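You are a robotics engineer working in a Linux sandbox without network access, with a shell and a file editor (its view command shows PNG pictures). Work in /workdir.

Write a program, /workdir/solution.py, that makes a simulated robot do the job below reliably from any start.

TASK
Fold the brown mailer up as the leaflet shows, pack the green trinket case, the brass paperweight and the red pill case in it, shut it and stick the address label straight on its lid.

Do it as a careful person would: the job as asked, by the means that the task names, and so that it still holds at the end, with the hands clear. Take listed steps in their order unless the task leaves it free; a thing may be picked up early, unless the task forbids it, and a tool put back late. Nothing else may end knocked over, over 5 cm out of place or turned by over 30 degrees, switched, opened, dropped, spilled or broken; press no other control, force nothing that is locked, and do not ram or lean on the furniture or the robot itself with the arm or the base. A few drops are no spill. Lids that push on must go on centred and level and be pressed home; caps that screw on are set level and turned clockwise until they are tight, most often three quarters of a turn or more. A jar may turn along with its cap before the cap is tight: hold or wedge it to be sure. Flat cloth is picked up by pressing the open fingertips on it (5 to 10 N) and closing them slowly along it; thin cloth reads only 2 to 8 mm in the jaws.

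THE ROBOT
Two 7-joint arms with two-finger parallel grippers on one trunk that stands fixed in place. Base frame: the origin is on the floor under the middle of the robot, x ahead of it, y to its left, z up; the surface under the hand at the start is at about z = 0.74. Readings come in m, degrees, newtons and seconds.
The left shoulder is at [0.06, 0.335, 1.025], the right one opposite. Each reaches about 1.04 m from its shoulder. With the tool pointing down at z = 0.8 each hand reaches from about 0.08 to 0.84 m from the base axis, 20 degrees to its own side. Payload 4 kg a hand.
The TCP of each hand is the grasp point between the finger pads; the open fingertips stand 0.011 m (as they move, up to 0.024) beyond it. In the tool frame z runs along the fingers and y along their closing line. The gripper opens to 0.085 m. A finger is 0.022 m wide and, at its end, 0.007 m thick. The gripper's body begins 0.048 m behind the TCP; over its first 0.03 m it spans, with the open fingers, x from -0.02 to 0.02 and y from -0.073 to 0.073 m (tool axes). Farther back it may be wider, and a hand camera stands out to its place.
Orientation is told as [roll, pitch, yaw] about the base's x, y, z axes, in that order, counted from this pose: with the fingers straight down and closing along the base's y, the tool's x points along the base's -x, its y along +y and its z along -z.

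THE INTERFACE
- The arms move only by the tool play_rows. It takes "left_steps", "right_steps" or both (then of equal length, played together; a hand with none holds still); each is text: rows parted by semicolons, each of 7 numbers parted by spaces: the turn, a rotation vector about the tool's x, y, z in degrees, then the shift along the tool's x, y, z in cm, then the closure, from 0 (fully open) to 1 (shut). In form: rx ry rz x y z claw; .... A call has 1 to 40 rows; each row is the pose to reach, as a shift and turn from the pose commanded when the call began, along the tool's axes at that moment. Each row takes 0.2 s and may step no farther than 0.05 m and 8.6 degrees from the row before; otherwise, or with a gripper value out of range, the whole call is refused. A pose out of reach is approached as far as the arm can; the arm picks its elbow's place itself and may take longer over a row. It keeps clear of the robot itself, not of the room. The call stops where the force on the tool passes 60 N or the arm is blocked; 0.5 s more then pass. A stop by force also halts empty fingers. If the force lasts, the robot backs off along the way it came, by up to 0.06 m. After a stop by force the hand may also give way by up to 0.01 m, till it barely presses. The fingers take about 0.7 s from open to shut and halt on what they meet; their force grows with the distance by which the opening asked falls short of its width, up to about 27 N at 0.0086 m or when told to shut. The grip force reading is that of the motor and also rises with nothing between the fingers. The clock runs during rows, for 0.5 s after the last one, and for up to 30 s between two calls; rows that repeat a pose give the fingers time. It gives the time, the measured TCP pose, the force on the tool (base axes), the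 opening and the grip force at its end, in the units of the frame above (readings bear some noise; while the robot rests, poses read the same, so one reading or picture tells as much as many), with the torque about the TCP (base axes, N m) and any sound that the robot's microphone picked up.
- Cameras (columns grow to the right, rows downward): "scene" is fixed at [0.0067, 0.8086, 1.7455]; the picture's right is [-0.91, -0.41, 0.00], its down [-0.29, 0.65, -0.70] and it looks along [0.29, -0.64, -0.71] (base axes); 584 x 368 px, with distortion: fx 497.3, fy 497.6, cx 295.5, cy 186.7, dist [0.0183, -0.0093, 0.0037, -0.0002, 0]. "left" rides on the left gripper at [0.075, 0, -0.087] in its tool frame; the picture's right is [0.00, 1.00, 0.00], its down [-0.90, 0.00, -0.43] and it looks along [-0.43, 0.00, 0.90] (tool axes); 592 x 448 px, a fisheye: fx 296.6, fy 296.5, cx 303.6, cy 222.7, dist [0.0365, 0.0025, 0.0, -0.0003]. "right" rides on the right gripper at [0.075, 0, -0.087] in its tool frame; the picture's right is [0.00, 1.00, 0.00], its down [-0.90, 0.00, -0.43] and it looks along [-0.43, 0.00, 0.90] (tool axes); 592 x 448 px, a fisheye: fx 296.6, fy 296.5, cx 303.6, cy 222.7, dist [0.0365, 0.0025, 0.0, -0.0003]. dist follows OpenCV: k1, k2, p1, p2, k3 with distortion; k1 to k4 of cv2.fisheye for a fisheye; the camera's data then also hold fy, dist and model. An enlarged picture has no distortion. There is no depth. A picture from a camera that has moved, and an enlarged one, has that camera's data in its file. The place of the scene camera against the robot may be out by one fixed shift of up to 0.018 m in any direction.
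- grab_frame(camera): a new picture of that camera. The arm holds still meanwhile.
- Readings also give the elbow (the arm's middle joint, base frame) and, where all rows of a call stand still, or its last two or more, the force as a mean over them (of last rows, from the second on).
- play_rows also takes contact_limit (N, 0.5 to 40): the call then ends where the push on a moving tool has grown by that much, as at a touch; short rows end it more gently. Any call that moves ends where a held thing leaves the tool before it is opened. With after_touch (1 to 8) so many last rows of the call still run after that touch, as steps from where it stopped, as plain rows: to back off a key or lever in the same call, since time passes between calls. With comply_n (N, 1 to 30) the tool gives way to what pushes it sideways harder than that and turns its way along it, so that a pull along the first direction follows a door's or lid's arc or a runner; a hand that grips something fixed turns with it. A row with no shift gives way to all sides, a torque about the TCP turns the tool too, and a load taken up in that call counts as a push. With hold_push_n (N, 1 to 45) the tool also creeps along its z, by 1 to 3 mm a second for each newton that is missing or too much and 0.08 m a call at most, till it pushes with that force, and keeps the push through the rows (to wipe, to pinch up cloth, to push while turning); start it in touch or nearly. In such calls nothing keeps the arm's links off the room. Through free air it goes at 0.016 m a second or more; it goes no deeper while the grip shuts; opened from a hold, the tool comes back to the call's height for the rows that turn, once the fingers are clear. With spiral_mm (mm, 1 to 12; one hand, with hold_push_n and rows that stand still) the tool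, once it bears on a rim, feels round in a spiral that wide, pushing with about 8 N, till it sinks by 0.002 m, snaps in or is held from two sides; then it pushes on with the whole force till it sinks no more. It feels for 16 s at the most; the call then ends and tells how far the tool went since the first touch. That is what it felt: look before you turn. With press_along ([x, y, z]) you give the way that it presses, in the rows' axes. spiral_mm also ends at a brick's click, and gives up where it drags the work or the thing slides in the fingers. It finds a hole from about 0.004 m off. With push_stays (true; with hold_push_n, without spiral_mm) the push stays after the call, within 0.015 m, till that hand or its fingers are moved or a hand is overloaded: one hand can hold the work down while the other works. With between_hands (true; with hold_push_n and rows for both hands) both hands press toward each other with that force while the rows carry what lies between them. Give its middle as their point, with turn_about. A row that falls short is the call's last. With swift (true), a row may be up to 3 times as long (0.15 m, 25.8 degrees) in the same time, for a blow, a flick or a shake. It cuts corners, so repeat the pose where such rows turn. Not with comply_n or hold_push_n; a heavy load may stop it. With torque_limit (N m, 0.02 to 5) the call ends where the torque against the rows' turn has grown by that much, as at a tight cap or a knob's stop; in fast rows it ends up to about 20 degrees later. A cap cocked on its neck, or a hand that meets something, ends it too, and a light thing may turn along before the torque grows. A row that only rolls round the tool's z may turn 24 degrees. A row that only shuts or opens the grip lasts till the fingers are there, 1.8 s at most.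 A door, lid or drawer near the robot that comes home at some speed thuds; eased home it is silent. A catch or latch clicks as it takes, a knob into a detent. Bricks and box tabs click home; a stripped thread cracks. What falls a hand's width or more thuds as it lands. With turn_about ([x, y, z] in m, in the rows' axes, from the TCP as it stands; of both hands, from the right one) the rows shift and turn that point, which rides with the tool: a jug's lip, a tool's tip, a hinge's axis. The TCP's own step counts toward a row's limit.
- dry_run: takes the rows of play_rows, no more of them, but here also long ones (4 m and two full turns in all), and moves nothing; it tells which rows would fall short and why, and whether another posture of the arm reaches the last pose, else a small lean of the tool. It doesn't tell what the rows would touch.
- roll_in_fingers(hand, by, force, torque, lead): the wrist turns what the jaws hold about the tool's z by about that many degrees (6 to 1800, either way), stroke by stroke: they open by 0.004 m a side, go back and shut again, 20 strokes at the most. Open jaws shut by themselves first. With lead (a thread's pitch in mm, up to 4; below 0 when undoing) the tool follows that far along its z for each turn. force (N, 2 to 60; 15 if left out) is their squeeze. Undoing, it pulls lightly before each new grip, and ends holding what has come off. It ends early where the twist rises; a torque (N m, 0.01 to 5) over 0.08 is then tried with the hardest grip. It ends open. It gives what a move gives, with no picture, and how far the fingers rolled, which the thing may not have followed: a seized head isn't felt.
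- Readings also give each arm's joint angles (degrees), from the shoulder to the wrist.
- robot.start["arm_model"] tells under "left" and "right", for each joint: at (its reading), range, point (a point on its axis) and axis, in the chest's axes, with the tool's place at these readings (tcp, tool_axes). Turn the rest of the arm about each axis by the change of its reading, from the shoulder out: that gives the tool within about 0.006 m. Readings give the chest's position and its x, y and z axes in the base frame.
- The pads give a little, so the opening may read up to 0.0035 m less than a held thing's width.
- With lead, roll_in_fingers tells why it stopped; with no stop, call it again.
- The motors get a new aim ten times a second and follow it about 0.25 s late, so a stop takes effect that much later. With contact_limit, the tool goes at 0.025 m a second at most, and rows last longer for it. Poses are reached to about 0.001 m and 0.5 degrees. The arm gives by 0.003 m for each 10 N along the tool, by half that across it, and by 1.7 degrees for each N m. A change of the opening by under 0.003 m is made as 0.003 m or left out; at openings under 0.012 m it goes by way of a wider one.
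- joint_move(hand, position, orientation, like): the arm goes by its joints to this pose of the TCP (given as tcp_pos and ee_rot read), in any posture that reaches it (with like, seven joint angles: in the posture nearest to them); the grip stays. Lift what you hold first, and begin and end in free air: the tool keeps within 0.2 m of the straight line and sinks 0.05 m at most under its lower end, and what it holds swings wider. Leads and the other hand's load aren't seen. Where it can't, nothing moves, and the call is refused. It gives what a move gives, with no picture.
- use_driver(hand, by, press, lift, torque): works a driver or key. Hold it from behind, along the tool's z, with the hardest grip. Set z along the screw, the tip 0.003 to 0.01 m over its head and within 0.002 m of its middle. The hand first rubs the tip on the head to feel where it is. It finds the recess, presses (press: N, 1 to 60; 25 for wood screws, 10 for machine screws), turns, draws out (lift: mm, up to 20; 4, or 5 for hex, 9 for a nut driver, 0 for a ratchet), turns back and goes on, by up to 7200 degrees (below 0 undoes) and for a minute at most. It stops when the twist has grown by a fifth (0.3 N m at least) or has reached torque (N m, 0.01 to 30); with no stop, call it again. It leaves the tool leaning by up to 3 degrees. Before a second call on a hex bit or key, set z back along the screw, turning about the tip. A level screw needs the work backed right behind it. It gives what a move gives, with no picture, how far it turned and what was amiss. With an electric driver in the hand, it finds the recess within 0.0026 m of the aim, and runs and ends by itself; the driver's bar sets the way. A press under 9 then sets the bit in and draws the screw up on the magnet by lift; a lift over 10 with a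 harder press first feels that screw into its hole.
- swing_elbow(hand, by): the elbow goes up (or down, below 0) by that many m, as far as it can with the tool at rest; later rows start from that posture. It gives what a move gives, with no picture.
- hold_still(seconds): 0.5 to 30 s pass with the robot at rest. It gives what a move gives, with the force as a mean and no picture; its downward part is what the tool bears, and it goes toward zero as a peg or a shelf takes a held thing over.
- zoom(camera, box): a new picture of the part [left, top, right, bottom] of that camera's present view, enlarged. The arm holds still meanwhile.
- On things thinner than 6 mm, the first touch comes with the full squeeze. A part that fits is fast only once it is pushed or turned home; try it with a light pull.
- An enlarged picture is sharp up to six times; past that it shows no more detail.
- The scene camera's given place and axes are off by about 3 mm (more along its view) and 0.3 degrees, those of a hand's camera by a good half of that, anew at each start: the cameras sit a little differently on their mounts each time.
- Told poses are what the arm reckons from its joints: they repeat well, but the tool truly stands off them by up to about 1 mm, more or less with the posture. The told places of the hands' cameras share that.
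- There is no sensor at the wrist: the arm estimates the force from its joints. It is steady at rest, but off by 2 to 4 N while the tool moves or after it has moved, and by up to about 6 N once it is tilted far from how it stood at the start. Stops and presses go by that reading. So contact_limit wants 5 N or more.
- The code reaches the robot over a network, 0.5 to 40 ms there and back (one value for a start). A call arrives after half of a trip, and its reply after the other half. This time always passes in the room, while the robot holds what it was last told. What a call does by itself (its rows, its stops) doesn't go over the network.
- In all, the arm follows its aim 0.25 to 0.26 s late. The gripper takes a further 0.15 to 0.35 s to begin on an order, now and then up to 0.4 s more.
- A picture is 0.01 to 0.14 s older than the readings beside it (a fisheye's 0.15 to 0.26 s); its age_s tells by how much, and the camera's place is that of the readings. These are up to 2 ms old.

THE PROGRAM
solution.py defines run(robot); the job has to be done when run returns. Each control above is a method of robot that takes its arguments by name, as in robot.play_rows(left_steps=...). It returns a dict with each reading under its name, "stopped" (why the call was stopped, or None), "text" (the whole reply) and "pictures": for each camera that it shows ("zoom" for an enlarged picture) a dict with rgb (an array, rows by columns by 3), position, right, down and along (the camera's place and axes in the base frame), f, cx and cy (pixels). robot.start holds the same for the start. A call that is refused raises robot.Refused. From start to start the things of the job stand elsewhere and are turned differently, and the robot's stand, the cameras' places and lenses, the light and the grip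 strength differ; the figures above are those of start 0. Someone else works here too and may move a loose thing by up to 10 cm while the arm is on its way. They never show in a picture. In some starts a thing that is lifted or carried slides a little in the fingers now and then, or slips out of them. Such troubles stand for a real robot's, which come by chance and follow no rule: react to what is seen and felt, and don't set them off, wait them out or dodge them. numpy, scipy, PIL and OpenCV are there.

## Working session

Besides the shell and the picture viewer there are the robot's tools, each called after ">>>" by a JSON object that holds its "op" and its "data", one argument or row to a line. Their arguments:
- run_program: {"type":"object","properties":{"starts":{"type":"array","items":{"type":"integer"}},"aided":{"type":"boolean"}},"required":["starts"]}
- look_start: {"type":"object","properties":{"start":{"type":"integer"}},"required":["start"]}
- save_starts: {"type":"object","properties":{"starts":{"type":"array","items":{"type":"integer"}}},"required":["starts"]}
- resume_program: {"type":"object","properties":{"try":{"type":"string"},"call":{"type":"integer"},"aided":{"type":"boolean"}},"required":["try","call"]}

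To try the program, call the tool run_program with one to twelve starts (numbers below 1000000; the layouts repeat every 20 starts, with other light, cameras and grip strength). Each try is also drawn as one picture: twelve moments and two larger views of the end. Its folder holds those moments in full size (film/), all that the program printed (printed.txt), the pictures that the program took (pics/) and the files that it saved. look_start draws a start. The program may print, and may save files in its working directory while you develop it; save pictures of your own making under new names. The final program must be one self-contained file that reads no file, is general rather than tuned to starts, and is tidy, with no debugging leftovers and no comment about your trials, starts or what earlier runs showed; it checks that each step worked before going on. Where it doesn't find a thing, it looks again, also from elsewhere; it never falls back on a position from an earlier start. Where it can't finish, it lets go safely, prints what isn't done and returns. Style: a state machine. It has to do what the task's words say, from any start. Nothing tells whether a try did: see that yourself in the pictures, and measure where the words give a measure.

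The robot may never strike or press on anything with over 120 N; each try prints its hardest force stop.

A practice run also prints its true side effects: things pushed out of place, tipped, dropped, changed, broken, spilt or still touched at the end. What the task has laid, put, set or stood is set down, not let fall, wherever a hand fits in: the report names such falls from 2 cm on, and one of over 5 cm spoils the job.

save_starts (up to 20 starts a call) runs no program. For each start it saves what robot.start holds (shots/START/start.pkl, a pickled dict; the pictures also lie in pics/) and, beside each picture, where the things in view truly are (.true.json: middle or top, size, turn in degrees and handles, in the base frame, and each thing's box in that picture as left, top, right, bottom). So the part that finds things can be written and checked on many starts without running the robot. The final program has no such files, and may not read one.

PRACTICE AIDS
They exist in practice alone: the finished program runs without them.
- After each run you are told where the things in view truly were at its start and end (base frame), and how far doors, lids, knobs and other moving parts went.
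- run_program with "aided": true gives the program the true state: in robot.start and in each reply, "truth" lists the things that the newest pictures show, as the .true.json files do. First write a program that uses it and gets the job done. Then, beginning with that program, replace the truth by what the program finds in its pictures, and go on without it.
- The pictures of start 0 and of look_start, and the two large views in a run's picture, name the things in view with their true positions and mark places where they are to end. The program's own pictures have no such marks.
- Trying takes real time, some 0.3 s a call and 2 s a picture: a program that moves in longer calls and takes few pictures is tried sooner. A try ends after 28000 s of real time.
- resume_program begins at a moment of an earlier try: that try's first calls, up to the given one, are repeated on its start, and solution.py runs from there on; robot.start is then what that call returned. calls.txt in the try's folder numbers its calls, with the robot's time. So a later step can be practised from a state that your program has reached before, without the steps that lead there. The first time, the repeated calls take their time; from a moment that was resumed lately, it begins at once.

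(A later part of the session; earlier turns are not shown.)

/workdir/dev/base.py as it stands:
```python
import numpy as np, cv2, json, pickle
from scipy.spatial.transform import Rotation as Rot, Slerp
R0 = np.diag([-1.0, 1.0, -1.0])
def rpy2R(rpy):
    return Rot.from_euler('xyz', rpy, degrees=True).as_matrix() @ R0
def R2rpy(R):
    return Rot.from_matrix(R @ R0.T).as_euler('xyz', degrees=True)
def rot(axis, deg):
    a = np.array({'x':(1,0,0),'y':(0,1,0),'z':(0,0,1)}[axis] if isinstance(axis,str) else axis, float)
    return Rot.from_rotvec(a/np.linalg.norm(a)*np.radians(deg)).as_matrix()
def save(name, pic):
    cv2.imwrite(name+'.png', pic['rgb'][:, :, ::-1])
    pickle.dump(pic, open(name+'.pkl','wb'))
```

>>> {"op": "run_program", "data": {
  "starts": [3],
  "aided": true
}}

```text
start 3: the program ran to its end; ended at 11 s after 14 calls; force stops 0; side effects: none; picture: runs/002_start3/film.png
truly, at the start (base frame, m): brown mailer middle [0.332, 0.047, 0.741], turned -92.0 degrees; green trinket case middle [0.315, -0.329, 0.748], turned -136.0 degrees; brown mailer inside top [0.336, 0.047, 0.743], turned -92.0 degrees; brass paperweight middle [0.491, -0.197, 0.748], turned -27.0 degrees; red pill case middle [0.426, -0.308, 0.749], turned 145.0 degrees; address label middle [0.465, 0.299, 0.815], turned -53.0 degrees; brown mailer lid middle [0.502, 0.04, 0.741], turned to -0.0 degrees (shut 90.0, open 0.0); brown mailer tuck flap middle [0.582, 0.036, 0.741], turned to -0.0 degrees (shut 90.0, open 0.0); brown mailer left lid wing middle [0.507, 0.153, 0.741], turned to 0.0 degrees (shut 90.0, open 0.0); brown mailer back wall middle [0.418, 0.043, 0.741], turned to -0.0 degrees (shut 90.0, open 0.0); brown mailer left back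 ear middle [0.422, 0.168, 0.741], turned to 0.0 degrees (shut 90.0, open 0.0); brown mailer right lid wing middle [0.498, -0.073, 0.741], turned to 0.0 degrees (shut 90.0, open 0.0); mailer leaflet middle [0.811, 0.137, 0.873], turned -97.0 degrees; brown mailer right back ear middle [0.411, -0.081, 0.741], turned to 0.0 degrees (shut 90.0, open 0.0); brown mailer left outer wall middle [0.338, 0.18, 0.741], turned to -0.0 degrees (shut 90.0, open 0.0); label dispenser middle [0.524, 0.344, 0.782], turned -53.0 degrees
truly, at the end (base frame, m): brown mailer middle [0.332, 0.047, 0.741], turned -92.0 degrees; green trinket case middle [0.315, -0.329, 0.748], turned -136.0 degrees; brown mailer inside top [0.336, 0.047, 0.743], turned -92.0 degrees; brass paperweight middle [0.491, -0.197, 0.748], turned -27.0 degrees; red pill case middle [0.426, -0.308, 0.749], turned 145.0 degrees; address label middle [0.465, 0.299, 0.815], turned -53.0 degrees; brown mailer tuck flap middle [0.582, 0.036, 0.741], turned to -0.0 degrees (shut 90.0, open 0.0); brown mailer left lid wing middle [0.507, 0.153, 0.741], turned to 0.0 degrees (shut 90.0, open 0.0); brown mailer lid middle [0.502, 0.04, 0.741], turned to -0.0 degrees (shut 90.0, open 0.0); brown mailer back wall middle [0.418, 0.043, 0.741], turned to -0.0 degrees (shut 90.0, open 0.0); brown mailer left back ear middle [0.422, 0.168, 0.741], turned to 0.0 degrees (shut 90.0, open 0.0); mailer leaflet middle [0.811, 0.137, 0.873], turned -97.0 degrees; brown mailer right lid wing middle [0.498, -0.073, 0.741], turned to 0.0 degrees (shut 90.0, open 0.0); label dispenser middle [0.524, 0.344, 0.782], turned -53.0 degrees; brown mailer right back ear middle [0.411, -0.081, 0.741], turned to 0.0 degrees (shut 90.0, open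 0.0); brown mailer left outer wall middle [0.338, 0.18, 0.741], turned to -0.0 degrees (shut 90.0, open 0.0)
truly, parts that move: brown mailer lid turns from 90 (shut) to 0 (open) degrees: -0 at the start, -0 to -0 on the way, -0 at the end; brown mailer tuck flap turns from 90 (shut) to 0 (open) degrees: -0 at the start, -0 to -0 on the way, -0 at the end; brown mailer left lid wing turns from 90 (shut) to 0 (open) degrees: 0 at the start, 0 to 0 on the way, 0 at the end; brown mailer back wall turns from 90 (shut) to 0 (open) degrees: -0 at the start, -0 to -0 on the way, -0 at the end; brown mailer left back ear turns from 90 (shut) to 0 (open) degrees: 0 at the start, 0 to 0 on the way, 0 at the end; brown mailer right lid wing turns from 90 (shut) to 0 (open) degrees: 0 at the start, 0 to 0 on the way, 0 at the end; brown mailer right back ear turns from 90 (shut) to 0 (open) degrees: 0 at the start, 0 to 0 on the way, 0 at the end; brown mailer left outer wall turns from 90 (shut) to 0 (open) degrees: -0 at the start, -0 to -0 on the way, -0 at the end
e', 'top': [0.336, 0.047, 0.743], 'size': [0.162, 0.086], 'yaw': -92.0}, {'name': 'brass paperweight', 'centre': [0.491, -0.197, 0.748], 'size': [0.044, 0.044, 0.017], 'yaw': -27.0, 'tilt': 0, 'foot_top_z': [0.74, 0.757]}, {'name': 'red pill case', 'centre': [0.426, -0.308, 0.749], 'size': [0.048, 0.048, 0.018], 'yaw': 145.0, 'tilt': 0, 'foot_top_z': [0.74, 0.758]}, {'name': 'address label', 'centre': [0.465, 0.299, 0.815], 'size': [0.06, 0.084, 0.0], 'yaw': -53.0, 'tilt': 0, 'foot_top_z': [0.814, 0.816]}, {'name': 'brown mailer tuck flap', 'centre': [0.582, 0.036, 0.741], 'handles': [[0.599, 0.036, 0.741]], 'moves': 'turns', 'axis': [-0.04, -1.0, 0.0], 'pivot': [0.556, 0.037, 0.741], 'now': -0.0, 'shut_open': [90.0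, 0.0]}, {'name': 'brown mailer left lid wing', 'centre': [0.507, 0.153, 0.741], 'handles': [[0.52, 0.172, 0.741]], 'moves': 'turns', 'axis': [1.0, -0.04, 0.0], 'pivot': [0.504, 0.132, 0.741], 'now': 0.0, 'shut_open': [90.0, 0.0]}, {'name': 'brown mailer lid', 'centre': [0.502, 0.04, 0.741], 'moves': 'turns', 'axis': [-0.04, -1.0, 0.0], 'pivot': [0.447, 0.042, 0.741], 'now': -0.0, 'shut_open': [90.0, 0.0]}, {'name': 'brown mailer back wall', 'centre': [0.418, 0.043, 0.741], 'moves': 'turns', 'axis': [-0.04, -1.0, 0.0], 'pivot': [0.389, 0.045, 0.741], 'now': -0.0, 'shut_open': [90.0, 0.0]}, {'name': 'brown mailer left back ear', 'centre': [0.422, 0.168, 0.741], 'handles': [[0.419, 0.188, 0.741]], 'moves': 'turns', 'axis': [1.0, -0.04, 0.0], 'pivot': [0.423, 0.143, 0.741], 'now': 0.0, 'shut_open': [90.0, 0.0]}, {'name': 'mailer leaflet', 'centre': [0.811, 0.137, 0.873], 'size': [0.42, 0.193, 0.265], 'yaw': -97.0, 'tilt': 0, 'foot_top_z': [0.74, 1.005]}, {'name': 'brown mailer right lid wing', 'centre': [0.498, -0.073, 0.741], 'handles': [[0.509, -0.094, 0.741]], 'moves': 'turns', 'axis': [-1.0, 0.04, 0.0], 'pivot': [0.496, -0.052, 0.741], 'now': 0.0, 'shut_open': [90.0, 0.0]}, {'name': 'label dispenser', 'centre': [0.524, 0.344, 0.782], 'size': [0.084, 0.125, 0.084], 'yaw': -53.0, 'tilt': 0, 'foot_top_z': [0.74, 0.824]}, {'name': 'brown mailer right back ear', 'centre': [0.411, -0.081, 0.741], 'handles': [[0.406, -0.101, 0.741]], 'moves': 'turns', 'axis': [-1.0, 0.04, 0.0], 'pivot': [0.414, -0.056, 0.741], 'now': 0.0, 'shut_open': [90.0, 0.0]}, {'name': 'brown mailer left outer wall', 'centre': [0.338, 0.18, 0.741], 'moves': 'turns', 'axis': [1.0, -0.04, 0.0], 'pivot': [0.337, 0.15, 0.741], 'now': -0.0, 'shut_open': [90.0, 0.0]}], 'pictures': {}}
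```

```bash
cd /workdir/runs/002_start3; ls . film pics; cat calls.txt; cut -c1-400 printed.txt | tail -n +2 | head -120
```

```text
.:
calls.txt
film
film.png
leaf.pkl
leaf.png
pics
printed.txt
scene.pkl
scene.png
solution.py
top.pkl
top.png
topzoom.pkl
topzoom.png
z0.pkl
z0.png
z1.pkl
z1.png
z2.pkl
z2.png
z3.pkl
z3.png
z4.pkl
z4.png

film:
00_0s.png
01_0s.png
02_5s.png
03_5s.png
04_5s.png
05_5s.png
06_9s.png
07_9s.png
08_9s.png
09_9s.png
10_11s.png
11_11s.png

pics:
000_left.json
000_left.png
000_right.json
000_right.png
000_scene.json
000_scene.png
003_left.json
003_left.png
004_zoom.json
004_zoom.png
007_left.json
007_left.png
008_scene.json
008_scene.png
009_zoom.json
009_zoom.png
010_zoom.json
010_zoom.png
011_zoom.json
011_zoom.png
012_zoom.json
012_zoom.png
013_zoom.json
013_zoom.png
1 3.5 s joint_move
2 5.0 s joint_move
3 5.0 s grab_frame
4 5.1 s zoom
5 8.5 s joint_move
6 8.6 s grab_frame
7 8.6 s grab_frame
8 8.7 s zoom
9 8.8 s zoom
10 8.8 s zoom
11 8.9 s zoom
12 9.0 s zoom
13 10.7 s play_rows
14 10.7 s dry_run
clock: 3.5
left_tcp_pos: [0.5362, 0.0873, 0.988]
left_ee_rot: [0.0, 0.0, 0.0]
left_force: [0.3, 0.4, 0.2]
left_moment: [-0.06, 0.01, -0.02]
left_gripper_width: 0.085
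left_gripper_force: 0.0
left_joint angles: [12.8, 35.8, -26.2, 70.8, 15.4, 76.7, 141.8]
left_elbow: [0.2992, 0.282, 1.3679]
right_tcp_pos: [0.3498, -0.4502, 1.05]
right_ee_rot: [-0.1, 0.1, 0.0]
right_force: [1.3, 0.4, 2.1]
right_moment: [0.07, 0.23, -0.25]
right_gripper_width: 0.085
right_gripper_force: 0.2
right_joint angles: [-84.1, 40.5, -107.4, 102.7, 38.3, 91.4, 152.7]
right_elbow: [0.0741, -0.5991, 1.3492]
chest position: [-0.0001, -0.0, 1.0246]
chest axes: [[1.0, 0.0, 0.0001], [0.0, 1.0, 0.0], [-0.0001, 0.0, 1.0]]
clock: 5.0
left_tcp_pos: [0.4196, 0.0499, 1.0004]
left_ee_rot: [0.0, -0.1, 0.1]
left_force: [2.7, -0.7, -0.2]
left_moment: [0.12, 0.45, -0.11]
left_gripper_width: 0.085
left_gripper_force: 0.2
left_joint angles: [25.7, 23.5, -17.8, 86.7, 7.5, 70.9, 135.3]
left_elbow: [0.212, 0.263, 1.412]
right_tcp_pos: [0.3499, -0.4503, 1.0499]
right_ee_rot: [-0.1, 0.2, 0.0]
right_force: [0.3, 0.8, 2.7]
right_moment: [-0.04, 0.1, -0.23]
right_gripper_width: 0.085
right_gripper_force: 0.0
right_joint angles: [-84.1, 40.5, -107.4, 102.7, 38.3, 91.4, 152.7]
right_elbow: [0.0741, -0.5991, 1.3492]
chest position: [-0.0, -0.0, 1.0246]
chest axes: [[1.0, 0.0, 0.0], [0.0, 1.0, 0.0], [0.0, 0.0, 1.0]]
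taken dict_keys(['stopped', 'text', 'taken', 'truth', 'pictures'])
1.06 times; it has an f, cx and cy of its own {'position': array([0.3446, 0.0492, 1.0877]), 'right': array([-8.e-04,  1.e+00,  3.e-04]), 'down': array([9.022e-01, 7.000e-04, 4.313e-01]), 'along': array([ 4.313e-01,  6.000e-04, -9.022e-01]), 'f': 314.7, 'cx': 303.3, 'cy': 384.2, 'age_s': 0.177} (592, 592, 3)
clock: 10.7
left_tcp_pos: [0.5638, 0.1001, 0.9853]
left_ee_rot: [0.2, -45.1, -0.2]
left_force: [3.0, -0.3, -0.2]
left_moment: [0.01, 0.21, -0.1]
left_gripper_width: 0.0
left_gripper_force: 29.3
left_joint angles: [58.6, 20.2, 25.5, 115.2, 63.3, 19.2, 86.6]
left_elbow: [0.1421, 0.2069, 1.4191]
right_tcp_pos: [0.3499, -0.4503, 1.0499]
right_ee_rot: [-0.1, 0.2, 0.0]
right_force: [0.4, 0.9, 0.8]
right_moment: [0.05, 0.12, -0.17]
right_gripper_width: 0.085
right_gripper_force: 0.0
right_joint angles: [-84.1, 40.5, -107.4, 102.7, 38.3, 91.4, 152.7]
right_elbow: [0.0741, -0.5991, 1.3492]
left joints allow a turn about the tool's z of: [90.0, -360.0]
chest position: [-0.0, -0.0, 1.0246]
chest axes: [[1.0, 0.0, 0.0], [0.0, 1.0, 0.0], [0.0, 0.0, 1.0]] dict_keys(['stopped', 'text', 'clock', 'left_tcp_pos', 'left_ee_rot', 'left_force', 'left_moment', 'left_gripper_width', 'left_gripper_force', 'left_joint angles', 'left_elbow', 'right_tcp_pos', 'right_ee_rot', 'right_force', 'right_moment', 'right_gripper_width', 'right_gripper_force', 'right_joint angles', 'right_elbow', "left joint
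{'stopped': None, 'text': 'left hand would fall short: row 3 (row 3: joint 4 at its end (1 is at the shoulder); short by 0.436 m and 0.0 degrees; no clear posture reaches the last pose from here)', 'left hand would fall short': 'row 3 (row 3: joint 4 at its end (1 is at the shoulder); short by 0.436 m and 0.0 degrees; no clear posture reaches the last pose from here)', 'truth': [{'name': 'brown ma
```

View /workdir/runs/002_start3/film.png

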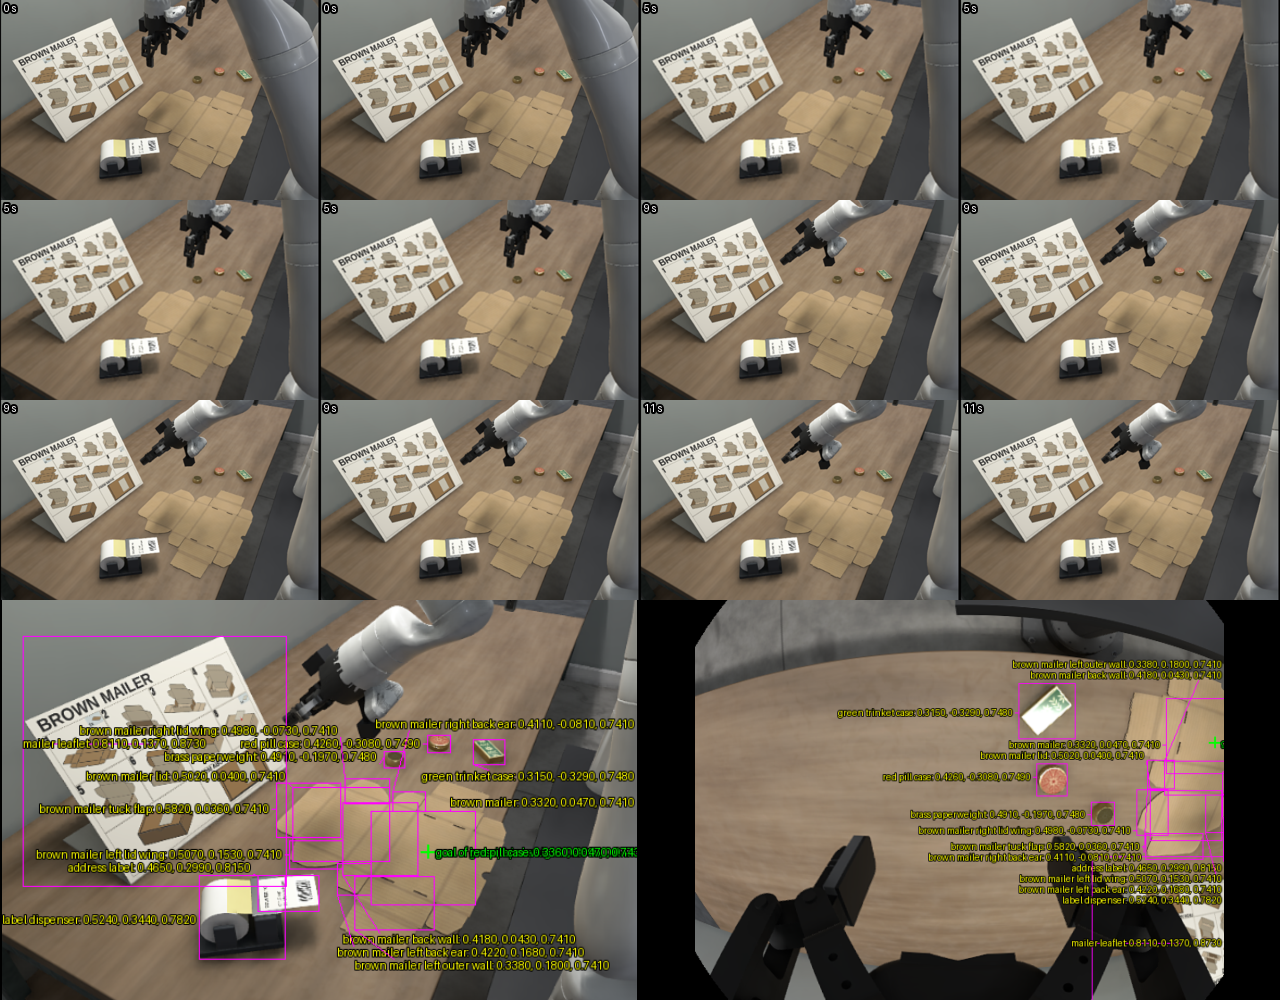

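```bash
cd /workdir/runs/002_start3; python3 -c "
import cv2,numpy as np
a=[cv2.imread(n+'.png') for n in ['leaf','top','topzoom','z0','z1','z2','z3','z4']]
print([x.shape for x in a])
a[0]=cv2.rotate(a[0],cv2.ROTATE_180)
def row(L,h): return np.hstack([cv2.resize(x,(int(x.shape[1]*h/x.shape[0]),h),interpolation=cv2.INTER_CUBIC) for x in L])
cv2.imwrite('/workdir/v.png',row([a[0],a[2]],850))
"
```

```text
[(448, 592, 3), (448, 592, 3), (592, 592, 3), (372, 584, 3), (372, 584, 3), (372, 584, 3), (372, 584, 3), (372, 584, 3)]
```

View /workdir/v.png

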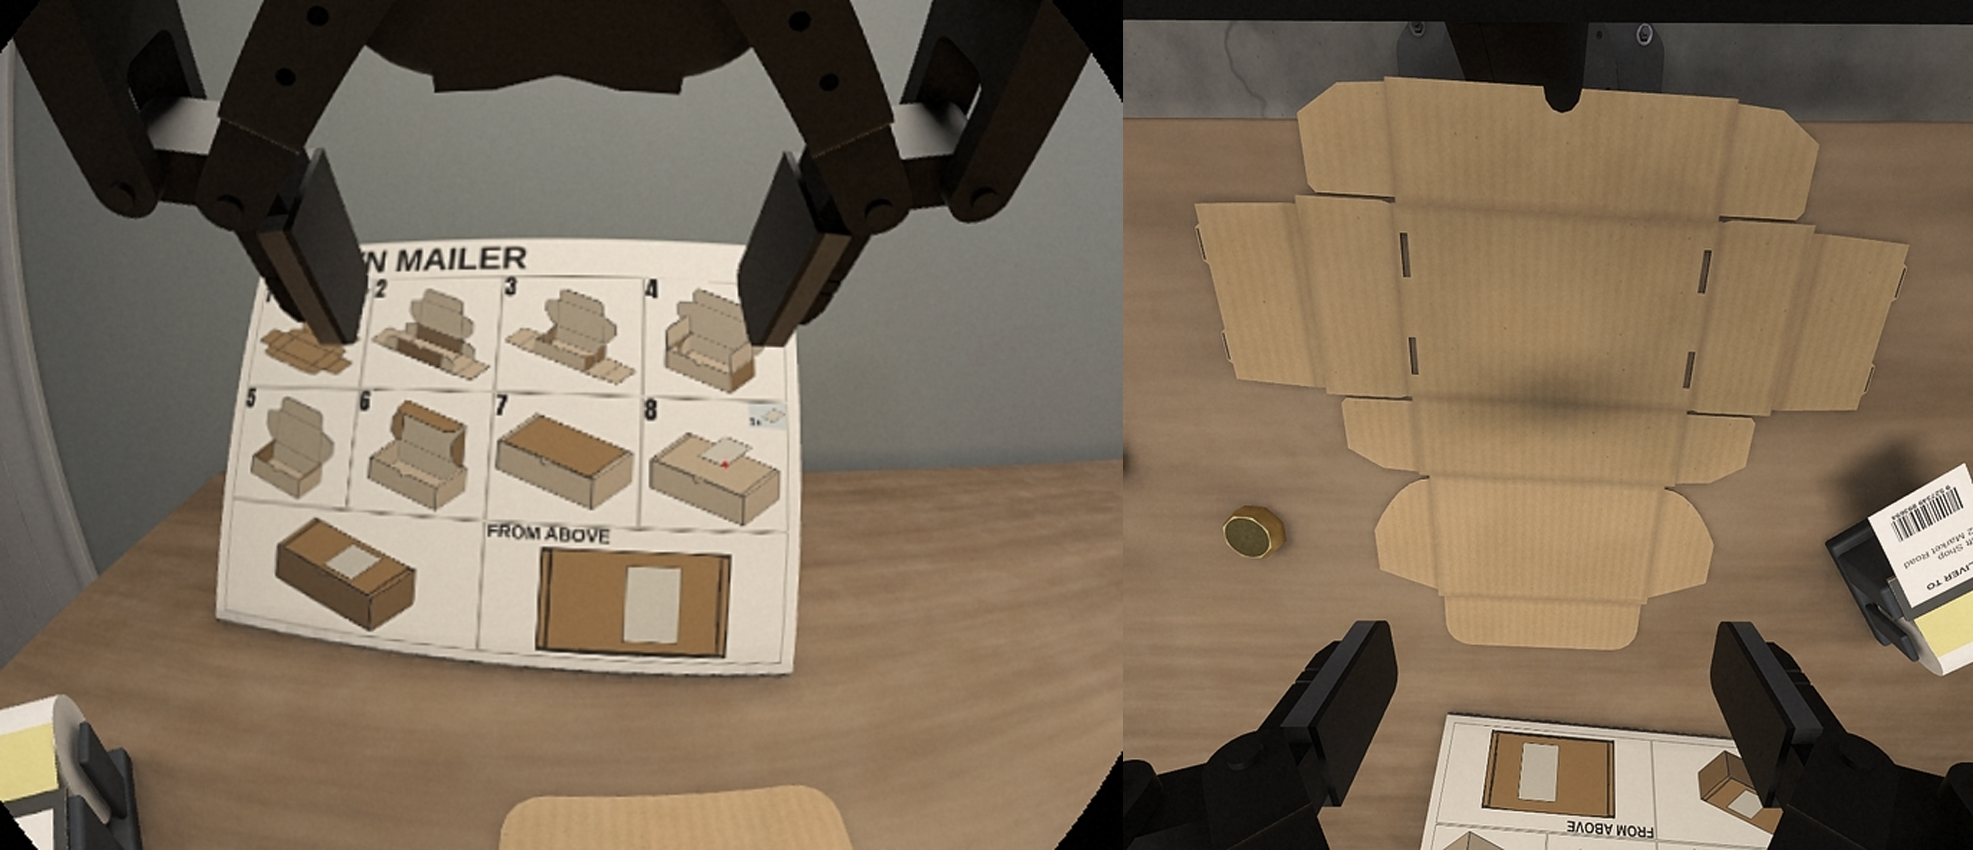

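```bash
cd /workdir; cat dev/base.py > solution.py; cat >> solution.py <<'EOF'
def run(robot):
    r = robot.joint_move(hand='right', position=[0.35,-0.45,1.05], orientation=[0,0,0])
    r = robot.joint_move(hand='left', position=[0.55,0.1,1.0], orientation=[0,-45,0])
    # leaflet (picture rotated 180)
    W,H=592,448
    def bx(l,t,r_,b): 
        s=448/850
        return [int(W-r_*s),int(H-b*s),int(W-l*s),int(H-t*s)]
    for i,b in enumerate([(360,270,650,400),(620,270,810,400),(230,385,500,520),(490,385,800,530),(210,500,810,680)]):
        r = robot.zoom(camera='left', box=bx(*b)); save('z%d'%i, r['pictures']['zoom'])
    T={}
    for p,n in [([0.32,0.05,0.95],'a'),([0.48,0.05,0.95],'b')]:
        r = robot.joint_move(hand='left', position=p, orientation=[0,25,0])
        r = robot.grab_frame(camera='left'); save('top'+n, r['pictures']['left'])
        for t in r['truth']: T[t['name']]=t
        r = robot.zoom(camera='left', box=[60,40,300,300]); save('topz1'+n, r['pictures']['zoom'])
        r = robot.zoom(camera='left', box=[300,40,540,300]); save('topz2'+n, r['pictures']['zoom'])
    for t in T.values(): print(t)
    r = robot.joint_move(hand='left', position=[0.46,0.30,0.93], orientation=[0,0,37])
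    r = robot.grab_frame(camera='left'); save('d0', r['pictures']['left'])
    r = robot.zoom(camera='left', box=[200,60,420,280]); save('d0z', r['pictures']['zoom'])
    r = robot.joint_move(hand='left', position=[0.52,0.15,0.86], orientation=[0,-50,120])
    r = robot.grab_frame(camera='left'); save('d1', r['pictures']['left'])
    r = robot.joint_move(hand='left', position=[0.45,0.12,1.0], orientation=[0,0,0])
    r = robot.joint_move(hand='right', position=[0.45,-0.05,1.0], orientation=[0,-90,90])
    r = robot.grab_frame(camera='right'); save('g0', r['pictures']['right'])
    r = robot.play_rows(left_steps='0 0 0 0 0 0 1;0 0 0 0 0 0 1')
    r = robot.grab_frame(camera='right'); save('g1', r['pictures']['right'])
    r = robot.joint_move(hand='left', position=[0.45,0.12,1.0], orientation=[0,0,-90])
    r = robot.grab_frame(camera='right'); save('g2', r['pictures']['right'])
    r = robot.zoom(camera='right', box=[150,80,450,380]); save('g2z', r['pictures']['zoom'])
    r = robot.play_rows(left_steps='0 0 0 0 0 0 0;0 0 0 0 0 0 0')
    r = robot.grab_frame(camera='right'); save('g3', r['pictures']['right'])
    r = robot.grab_frame(camera='scene'); save('sc', r['pictures']['scene'])
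EOF
cat > dev/mont.py <<'EOF'
import sys,cv2,numpy as np,os
def mont(files,cols,h,out='/workdir/v.png',rot=False):
    ims=[]
    for f in files:
        x=cv2.imread(f if f.endswith('.png') else f+'.png')
        if x is None: print('missing',f); continue
        if rot: x=cv2.rotate(x,cv2.ROTATE_180)
        x=cv2.resize(x,(int(x.shape[1]*h/x.shape[0]),h),interpolation=cv2.INTER_CUBIC if h>x.shape[0] else cv2.INTER_AREA)
        cv2.putText(x,os.path.basename(f).replace('.png',''),(4,16),0,0.55,(0,255,255),2)
        ims.append(x)
    rows=[np.hstack(ims[i:i+cols]) for i in range(0,len(ims),cols)]
    W=max(r.shape[1] for r in rows)
    cv2.imwrite(out,np.vstack([np.pad(r,((0,0),(0,W-r.shape[1]),(0,0))) for r in rows]))
if __name__=='__main__':
    a=sys.argv[1:]; rot=False
    if a[0]=='-r': rot=True; a=a[1:]
    mont(a[2:],int(a[0]),int(a[1]),rot=rot)
EOF
```

```text
(no output)
```

>>> {"op": "run_program", "data": {
  "starts": [3],
  "aided": true
}}

```text
start 3: the program ran to its end; ended at 54 s after 31 calls; force stops 0; side effects: none; picture: runs/003_start3/film.png
truly, at the start (base frame, m): brown mailer middle [0.332, 0.047, 0.741], turned -92.0 degrees; green trinket case middle [0.315, -0.329, 0.748], turned -136.0 degrees; brown mailer inside top [0.336, 0.047, 0.743], turned -92.0 degrees; brass paperweight middle [0.491, -0.197, 0.748], turned -27.0 degrees; red pill case middle [0.426, -0.308, 0.749], turned 145.0 degrees; address label middle [0.465, 0.299, 0.815], turned -53.0 degrees; brown mailer lid middle [0.502, 0.04, 0.741], turned to -0.0 degrees (shut 90.0, open 0.0); brown mailer tuck flap middle [0.582, 0.036, 0.741], turned to -0.0 degrees (shut 90.0, open 0.0); brown mailer left lid wing middle [0.507, 0.153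, 0.741], turned to 0.0 degrees (shut 90.0, open 0.0); brown mailer back wall middle [0.418, 0.043, 0.741], turned to -0.0 degrees (shut 90.0, open 0.0); brown mailer left back ear middle [0.422, 0.168, 0.741], turned to 0.0 degrees (shut 90.0, open 0.0); brown mailer right lid wing middle [0.498, -0.073, 0.741], turned to 0.0 degrees (shut 90.0, open 0.0); mailer leaflet middle [0.811, 0.137, 0.873], turned -97.0 degrees; brown mailer right back ear middle [0.411, -0.081, 0.741], turned to 0.0 degrees (shut 90.0, open 0.0); brown mailer left outer wall middle [0.338, 0.18, 0.741], turned to -0.0 degrees (shut 90.0, open 0.0); label dispenser middle [0.524, 0.344, 0.782], turned -53.0 degrees
truly, at the end (base frame, m): brown mailer middle [0.332, 0.047, 0.741], turned -92.0 degrees; green trinket case middle [0.315, -0.329, 0.748], turned -136.0 degrees; brown mailer inside top [0.336, 0.047, 0.743], turned -92.0 degrees; brass paperweight middle [0.491, -0.197, 0.748], turned -27.0 degrees; red pill case middle [0.426, -0.308, 0.749], turned 145.0 degrees; address label middle [0.465, 0.299, 0.815], turned -53.0 degrees; brown mailer right back ear middle [0.411, -0.081, 0.741], turned to 0.0 degrees (shut 90.0, open 0.0); brown mailer right lid wing middle [0.498, -0.073, 0.741], turned to 0.0 degrees (shut 90.0, open 0.0); brown mailer left back ear middle [0.422, 0.168, 0.741], turned to 0.0 degrees (shut 90.0, open 0.0); brown mailer left lid wing middle [0.507, 0.153, 0.741], turned to 0.0 degrees (shut 90.0, open 0.0); brown mailer back wall middle [0.418, 0.043, 0.741], turned to -0.0 degrees (shut 90.0, open 0.0); brown mailer lid middle [0.502, 0.04, 0.741], turned to -0.0 degrees (shut 90.0, open 0.0); brown mailer left outer wall middle [0.338, 0.18,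 0.741], turned to -0.0 degrees (shut 90.0, open 0.0); brown mailer right outer wall middle [0.327, -0.085, 0.741], turned to 0.0 degrees (shut 90.0, open 0.0); brown mailer right wall top middle [0.325, -0.118, 0.741], turned to 0.0 degrees (shut 90.0, open 0.0); brown mailer left wall top middle [0.339, 0.212, 0.741], turned to 0.0 degrees (shut 90.0, open 0.0)
truly, parts that move: brown mailer lid turns from 90 (shut) to 0 (open) degrees: -0 at the start, -0 to -0 on the way, -0 at the end; brown mailer tuck flap turns from 90 (shut) to 0 (open) degrees: -0 at the start, -0 to -0 on the way, -0 at the end; brown mailer left lid wing turns from 90 (shut) to 0 (open) degrees: 0 at the start, 0 to 0 on the way, 0 at the end; brown mailer back wall turns from 90 (shut) to 0 (open) degrees: -0 at the start, -0 to -0 on the way, -0 at the end; brown mailer left back ear turns from 90 (shut) to 0 (open) degrees: 0 at the start, 0 to 0 on the way, 0 at the end; brown mailer right lid wing turns from 90 (shut) to 0 (open) degrees: 0 at the start, 0 to 0 on the way, 0 at the end; brown mailer right back ear turns from 90 (shut) to 0 (open) degrees: 0 at the start, 0 to 0 on the way, 0 at the end; brown mailer left outer wall turns from 90 (shut) to 0 (open) degrees: -0 at the start, -0 to -0 on the way, -0 at the end
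'brown mailer left outer wall', 'centre': [0.338, 0.18, 0.741], 'moves': 'turns', 'axis': [1.0, -0.04, 0.0], 'pivot': [0.337, 0.15, 0.741], 'now': -0.0, 'shut_open': [90.0, 0.0]}
{'name': 'brown mailer right outer wall', 'centre': [0.327, -0.085, 0.741], 'moves': 'turns', 'axis': [-1.0, 0.04, 0.0], 'pivot': [0.328, -0.056, 0.741], 'now': 0.0, 'shut_open': [90.0, 0.0]}
{'name': 'brown mailer left front ear', 'centre': [0.254, 0.175, 0.741], 'handles': [[0.258, 0.195, 0.741]], 'moves': 'turns', 'axis': [1.0, -0.04, 0.0], 'pivot': [0.251, 0.151, 0.741], 'now': -0.0, 'shut_open': [90.0, 0.0]}
{'name': 'brown mailer right front ear', 'centre': [0.243, -0.074, 0.741], 'handles': [[0.246, -0.094, 0.741]], 'moves': 'turns', 'axis': [-1.0, 0.04, 0.0], 'pivot': [0.242, -0.049, 0.741], 'now': -0.0, 'shut_open': [90.0, 0.0]}
{'name': 'brown mailer left back ear', 'centre': [0.422, 0.168, 0.741], 'handles': [[0.419, 0.188, 0.741]], 'moves': 'turns', 'axis': [1.0, -0.04, 0.0], 'pivot': [0.423, 0.143, 0.741], 'now': 0.0, 'shut_open': [90.0, 0.0]}
{'name': 'brown mailer right back ear', 'centre': [0.411, -0.081, 0.741], 'handles': [[0.406, -0.101, 0.741]], 'moves': 'turns', 'axis': [-1.0, 0.04, 0.0], 'pivot': [0.414, -0.056, 0.741], 'now': 0.0, 'shut_open': [90.0, 0.0]}
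{'name': 'brown mailer left wall top', 'centre': [0.339, 0.212, 0.741], 'moves': 'turns', 'axis': [1.0, -0.04, 0.0], 'pivot': [0.339, 0.208, 0.741], 'now': 0.0, 'shut_open': [90.0, 0.0]}
{'name': 'brown mailer right wall top', 'centre': [0.325, -0.118, 0.741], 'moves': 'turns', 'axis': [-1.0, 0.04, 0.0], 'pivot': [0.325, -0.114, 0.741], 'now': 0.0, 'shut_open': [90.0, 0.0]}
{'name': 'brown mailer lid', 'centre': [0.502, 0.04, 0.741], 'moves': 'turns', 'axis': [-0.04, -1.0, 0.0], 'pivot': [0.447, 0.042, 0.741], 'now': -0.0, 'shut_open': [90.0, 0.0]}
{'name': 'brown mailer tuck flap', 'centre': [0.582, 0.036, 0.741], 'handles': [[0.599, 0.036, 0.741]], 'moves': 'turns', 'axis': [-0.04, -1.0, 0.0], 'pivot': [0.556, 0.037, 0.741], 'now': -0.0, 'shut_open': [90.0, 0.0]}
{'name': 'brown mailer left lid wing', 'centre': [0.507, 0.153, 0.741], 'handles': [[0.52, 0.172, 0.741]], 'moves': 'turns', 'axis': [1.0, -0.04, 0.0], 'pivot': [0.504, 0.132, 0.741], 'now': 0.0, 'shut_open': [90.0, 0.0]}
{'name': 'brown mailer right lid wing', 'centre': [0.498, -0.073, 0.741], 'handles': [[0.509, -0.094, 0.741]], 'moves': 'turns', 'axis': [-1.0, 0.04, 0.0], 'pivot': [0.496, -0.052, 0.741], 'now': 0.0, 'shut_open': [90.0, 0.0]}
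```

```bash
cd /workdir/runs/003_start3; python3 /workdir/dev/mont.py -r 2 430 z0 z1 z2 z3 z4; cp ../../v.png ../../v1.png; python3 /workdir/dev/mont.py 3 448 d0 d0z d1 g0 g1 g2 g2z g3 sc; grep -E "front wall|inner" printed.txt
```

```text
{'name': 'brown mailer front wall', 'centre': [0.247, 0.051, 0.741], 'moves': 'turns', 'axis': [0.04, 1.0, 0.0], 'pivot': [0.276, 0.05, 0.741], 'now': -0.0, 'shut_open': [90.0, 0.0]}
```

View /workdir/v1.png

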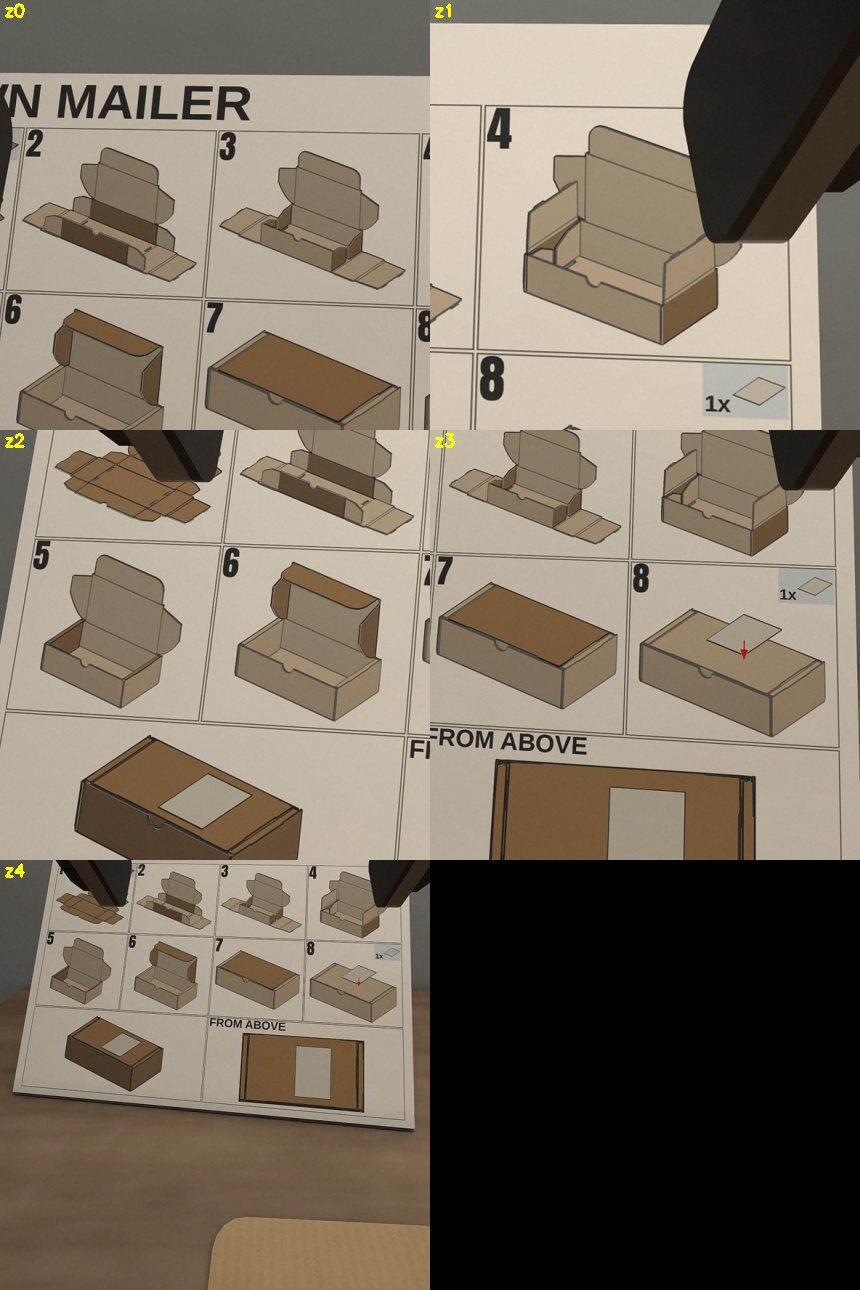

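View /workdir/v.png

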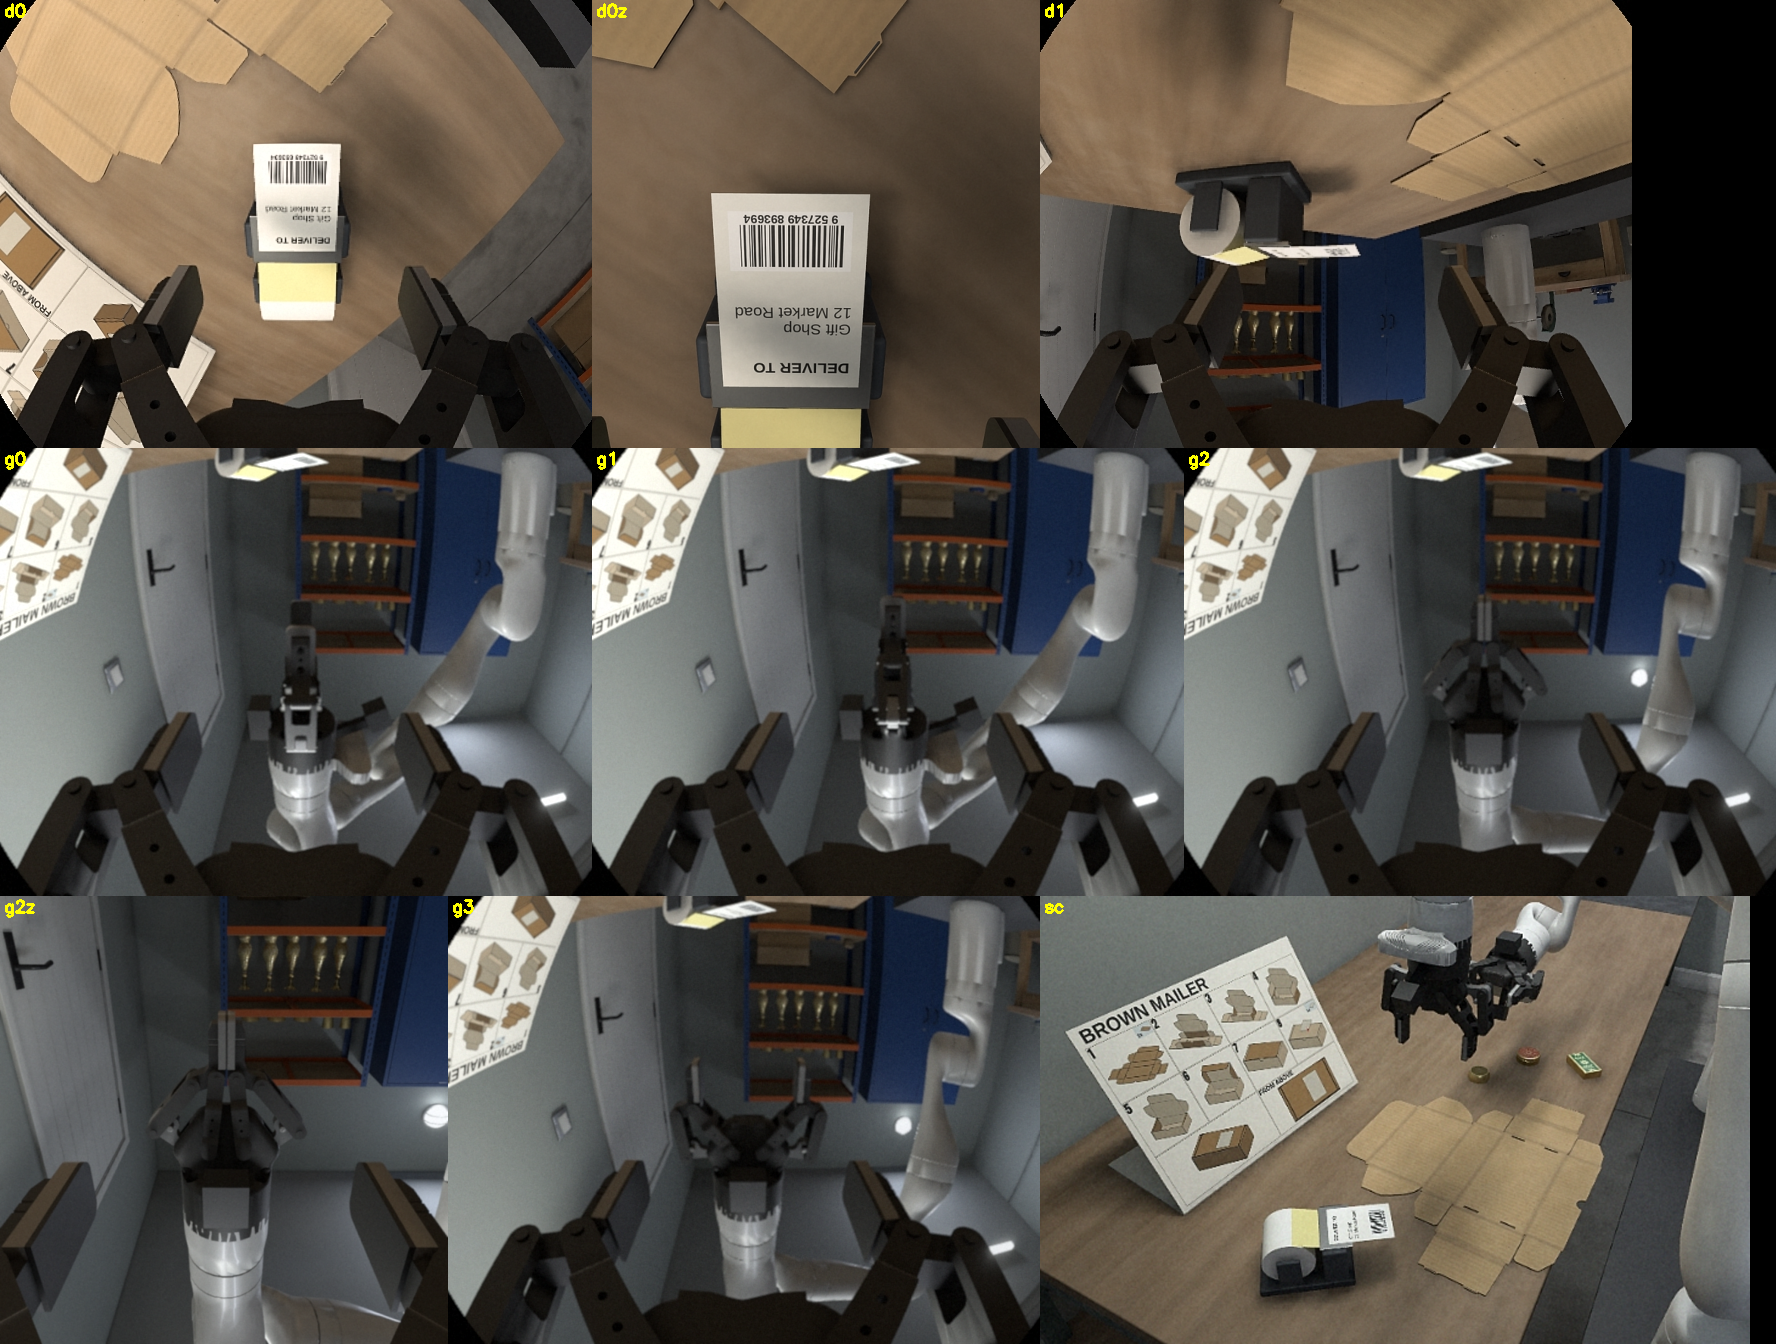

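```bash
cd /workdir; cat > dev/cam.py <<'EOF'
import numpy as np, cv2
def project(pic, P):
    P = np.asarray(P, float); d = P - np.asarray(pic['position'])
    x = d @ np.asarray(pic['right']); y = d @ np.asarray(pic['down']); z = d @ np.asarray(pic['along'])
    f = pic['f']; fy = pic.get('fy', f); k = pic.get('dist')
    if pic.get('model') == 'fisheye':
        r = np.hypot(x, y) + 1e-12; th = np.arctan2(r, z); t2 = th*th
        s = th*(1+t2*(k[0]+t2*(k[1]+t2*(k[2]+t2*k[3]))))/r
        a, b = x*s, y*s
    else:
        z = np.maximum(z, 1e-4)
        a, b = x/z, y/z
        if k is not None:
            r2 = a*a+b*b; g = 1+r2*(k[0]+r2*(k[1]+r2*k[4]))
            a, b = a*g+2*k[2]*a*b+k[3]*(r2+2*a*a), b*g+k[2]*(r2+2*b*b)+2*k[3]*a*b
    return np.stack([pic['cx']+f*a, pic['cy']+fy*b], -1)
def rect(pic, o, ex, ey, nx, ny):
    g = np.asarray(o)+np.arange(nx)[None,:,None]*np.asarray(ex)+np.arange(ny)[:,None,None]*np.asarray(ey)
    uv = project(pic, g).astype(np.float32)
    return cv2.remap(pic['rgb'], uv[...,0], uv[...,1], cv2.INTER_CUBIC)
EOF
python3 - <<'EOF'
import sys; sys.path.insert(0,'/workdir/dev')
from cam import *
import pickle
pic=pickle.load(open('/workdir/runs/002_start3/topzoom.pkl','rb'))
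a=np.radians(-92.4); U=np.array([np.cos(a),np.sin(a),0]); V=np.array([-np.sin(a),np.cos(a),0])
c=np.array([0.3325,0.0472,0.743])
s=0.0003
im=rect(pic,c-0.24*U+0.30*V,s*U,-s*V,1600,1450)[:,:,::-1].copy()
for u in range(-240,241,20):
    x=int((u+240)/0.3); cv2.line(im,(x,0),(x,1450),(255,0,0) if u%100==0 else (200,200,200),1); cv2.putText(im,str(u),(x,15),0,0.45,(0,0,255),1)
for v in range(-120,301,20):
    y=int((300-v)/0.3); cv2.line(im,(0,y),(1600,y),(255,0,0) if v%100==0 else (200,200,200),1); cv2.putText(im,str(v),(0,y),0,0.45,(0,0,255),1)
cv2.imwrite('/workdir/v.png',im)
EOF
```

```text
(no output)
```

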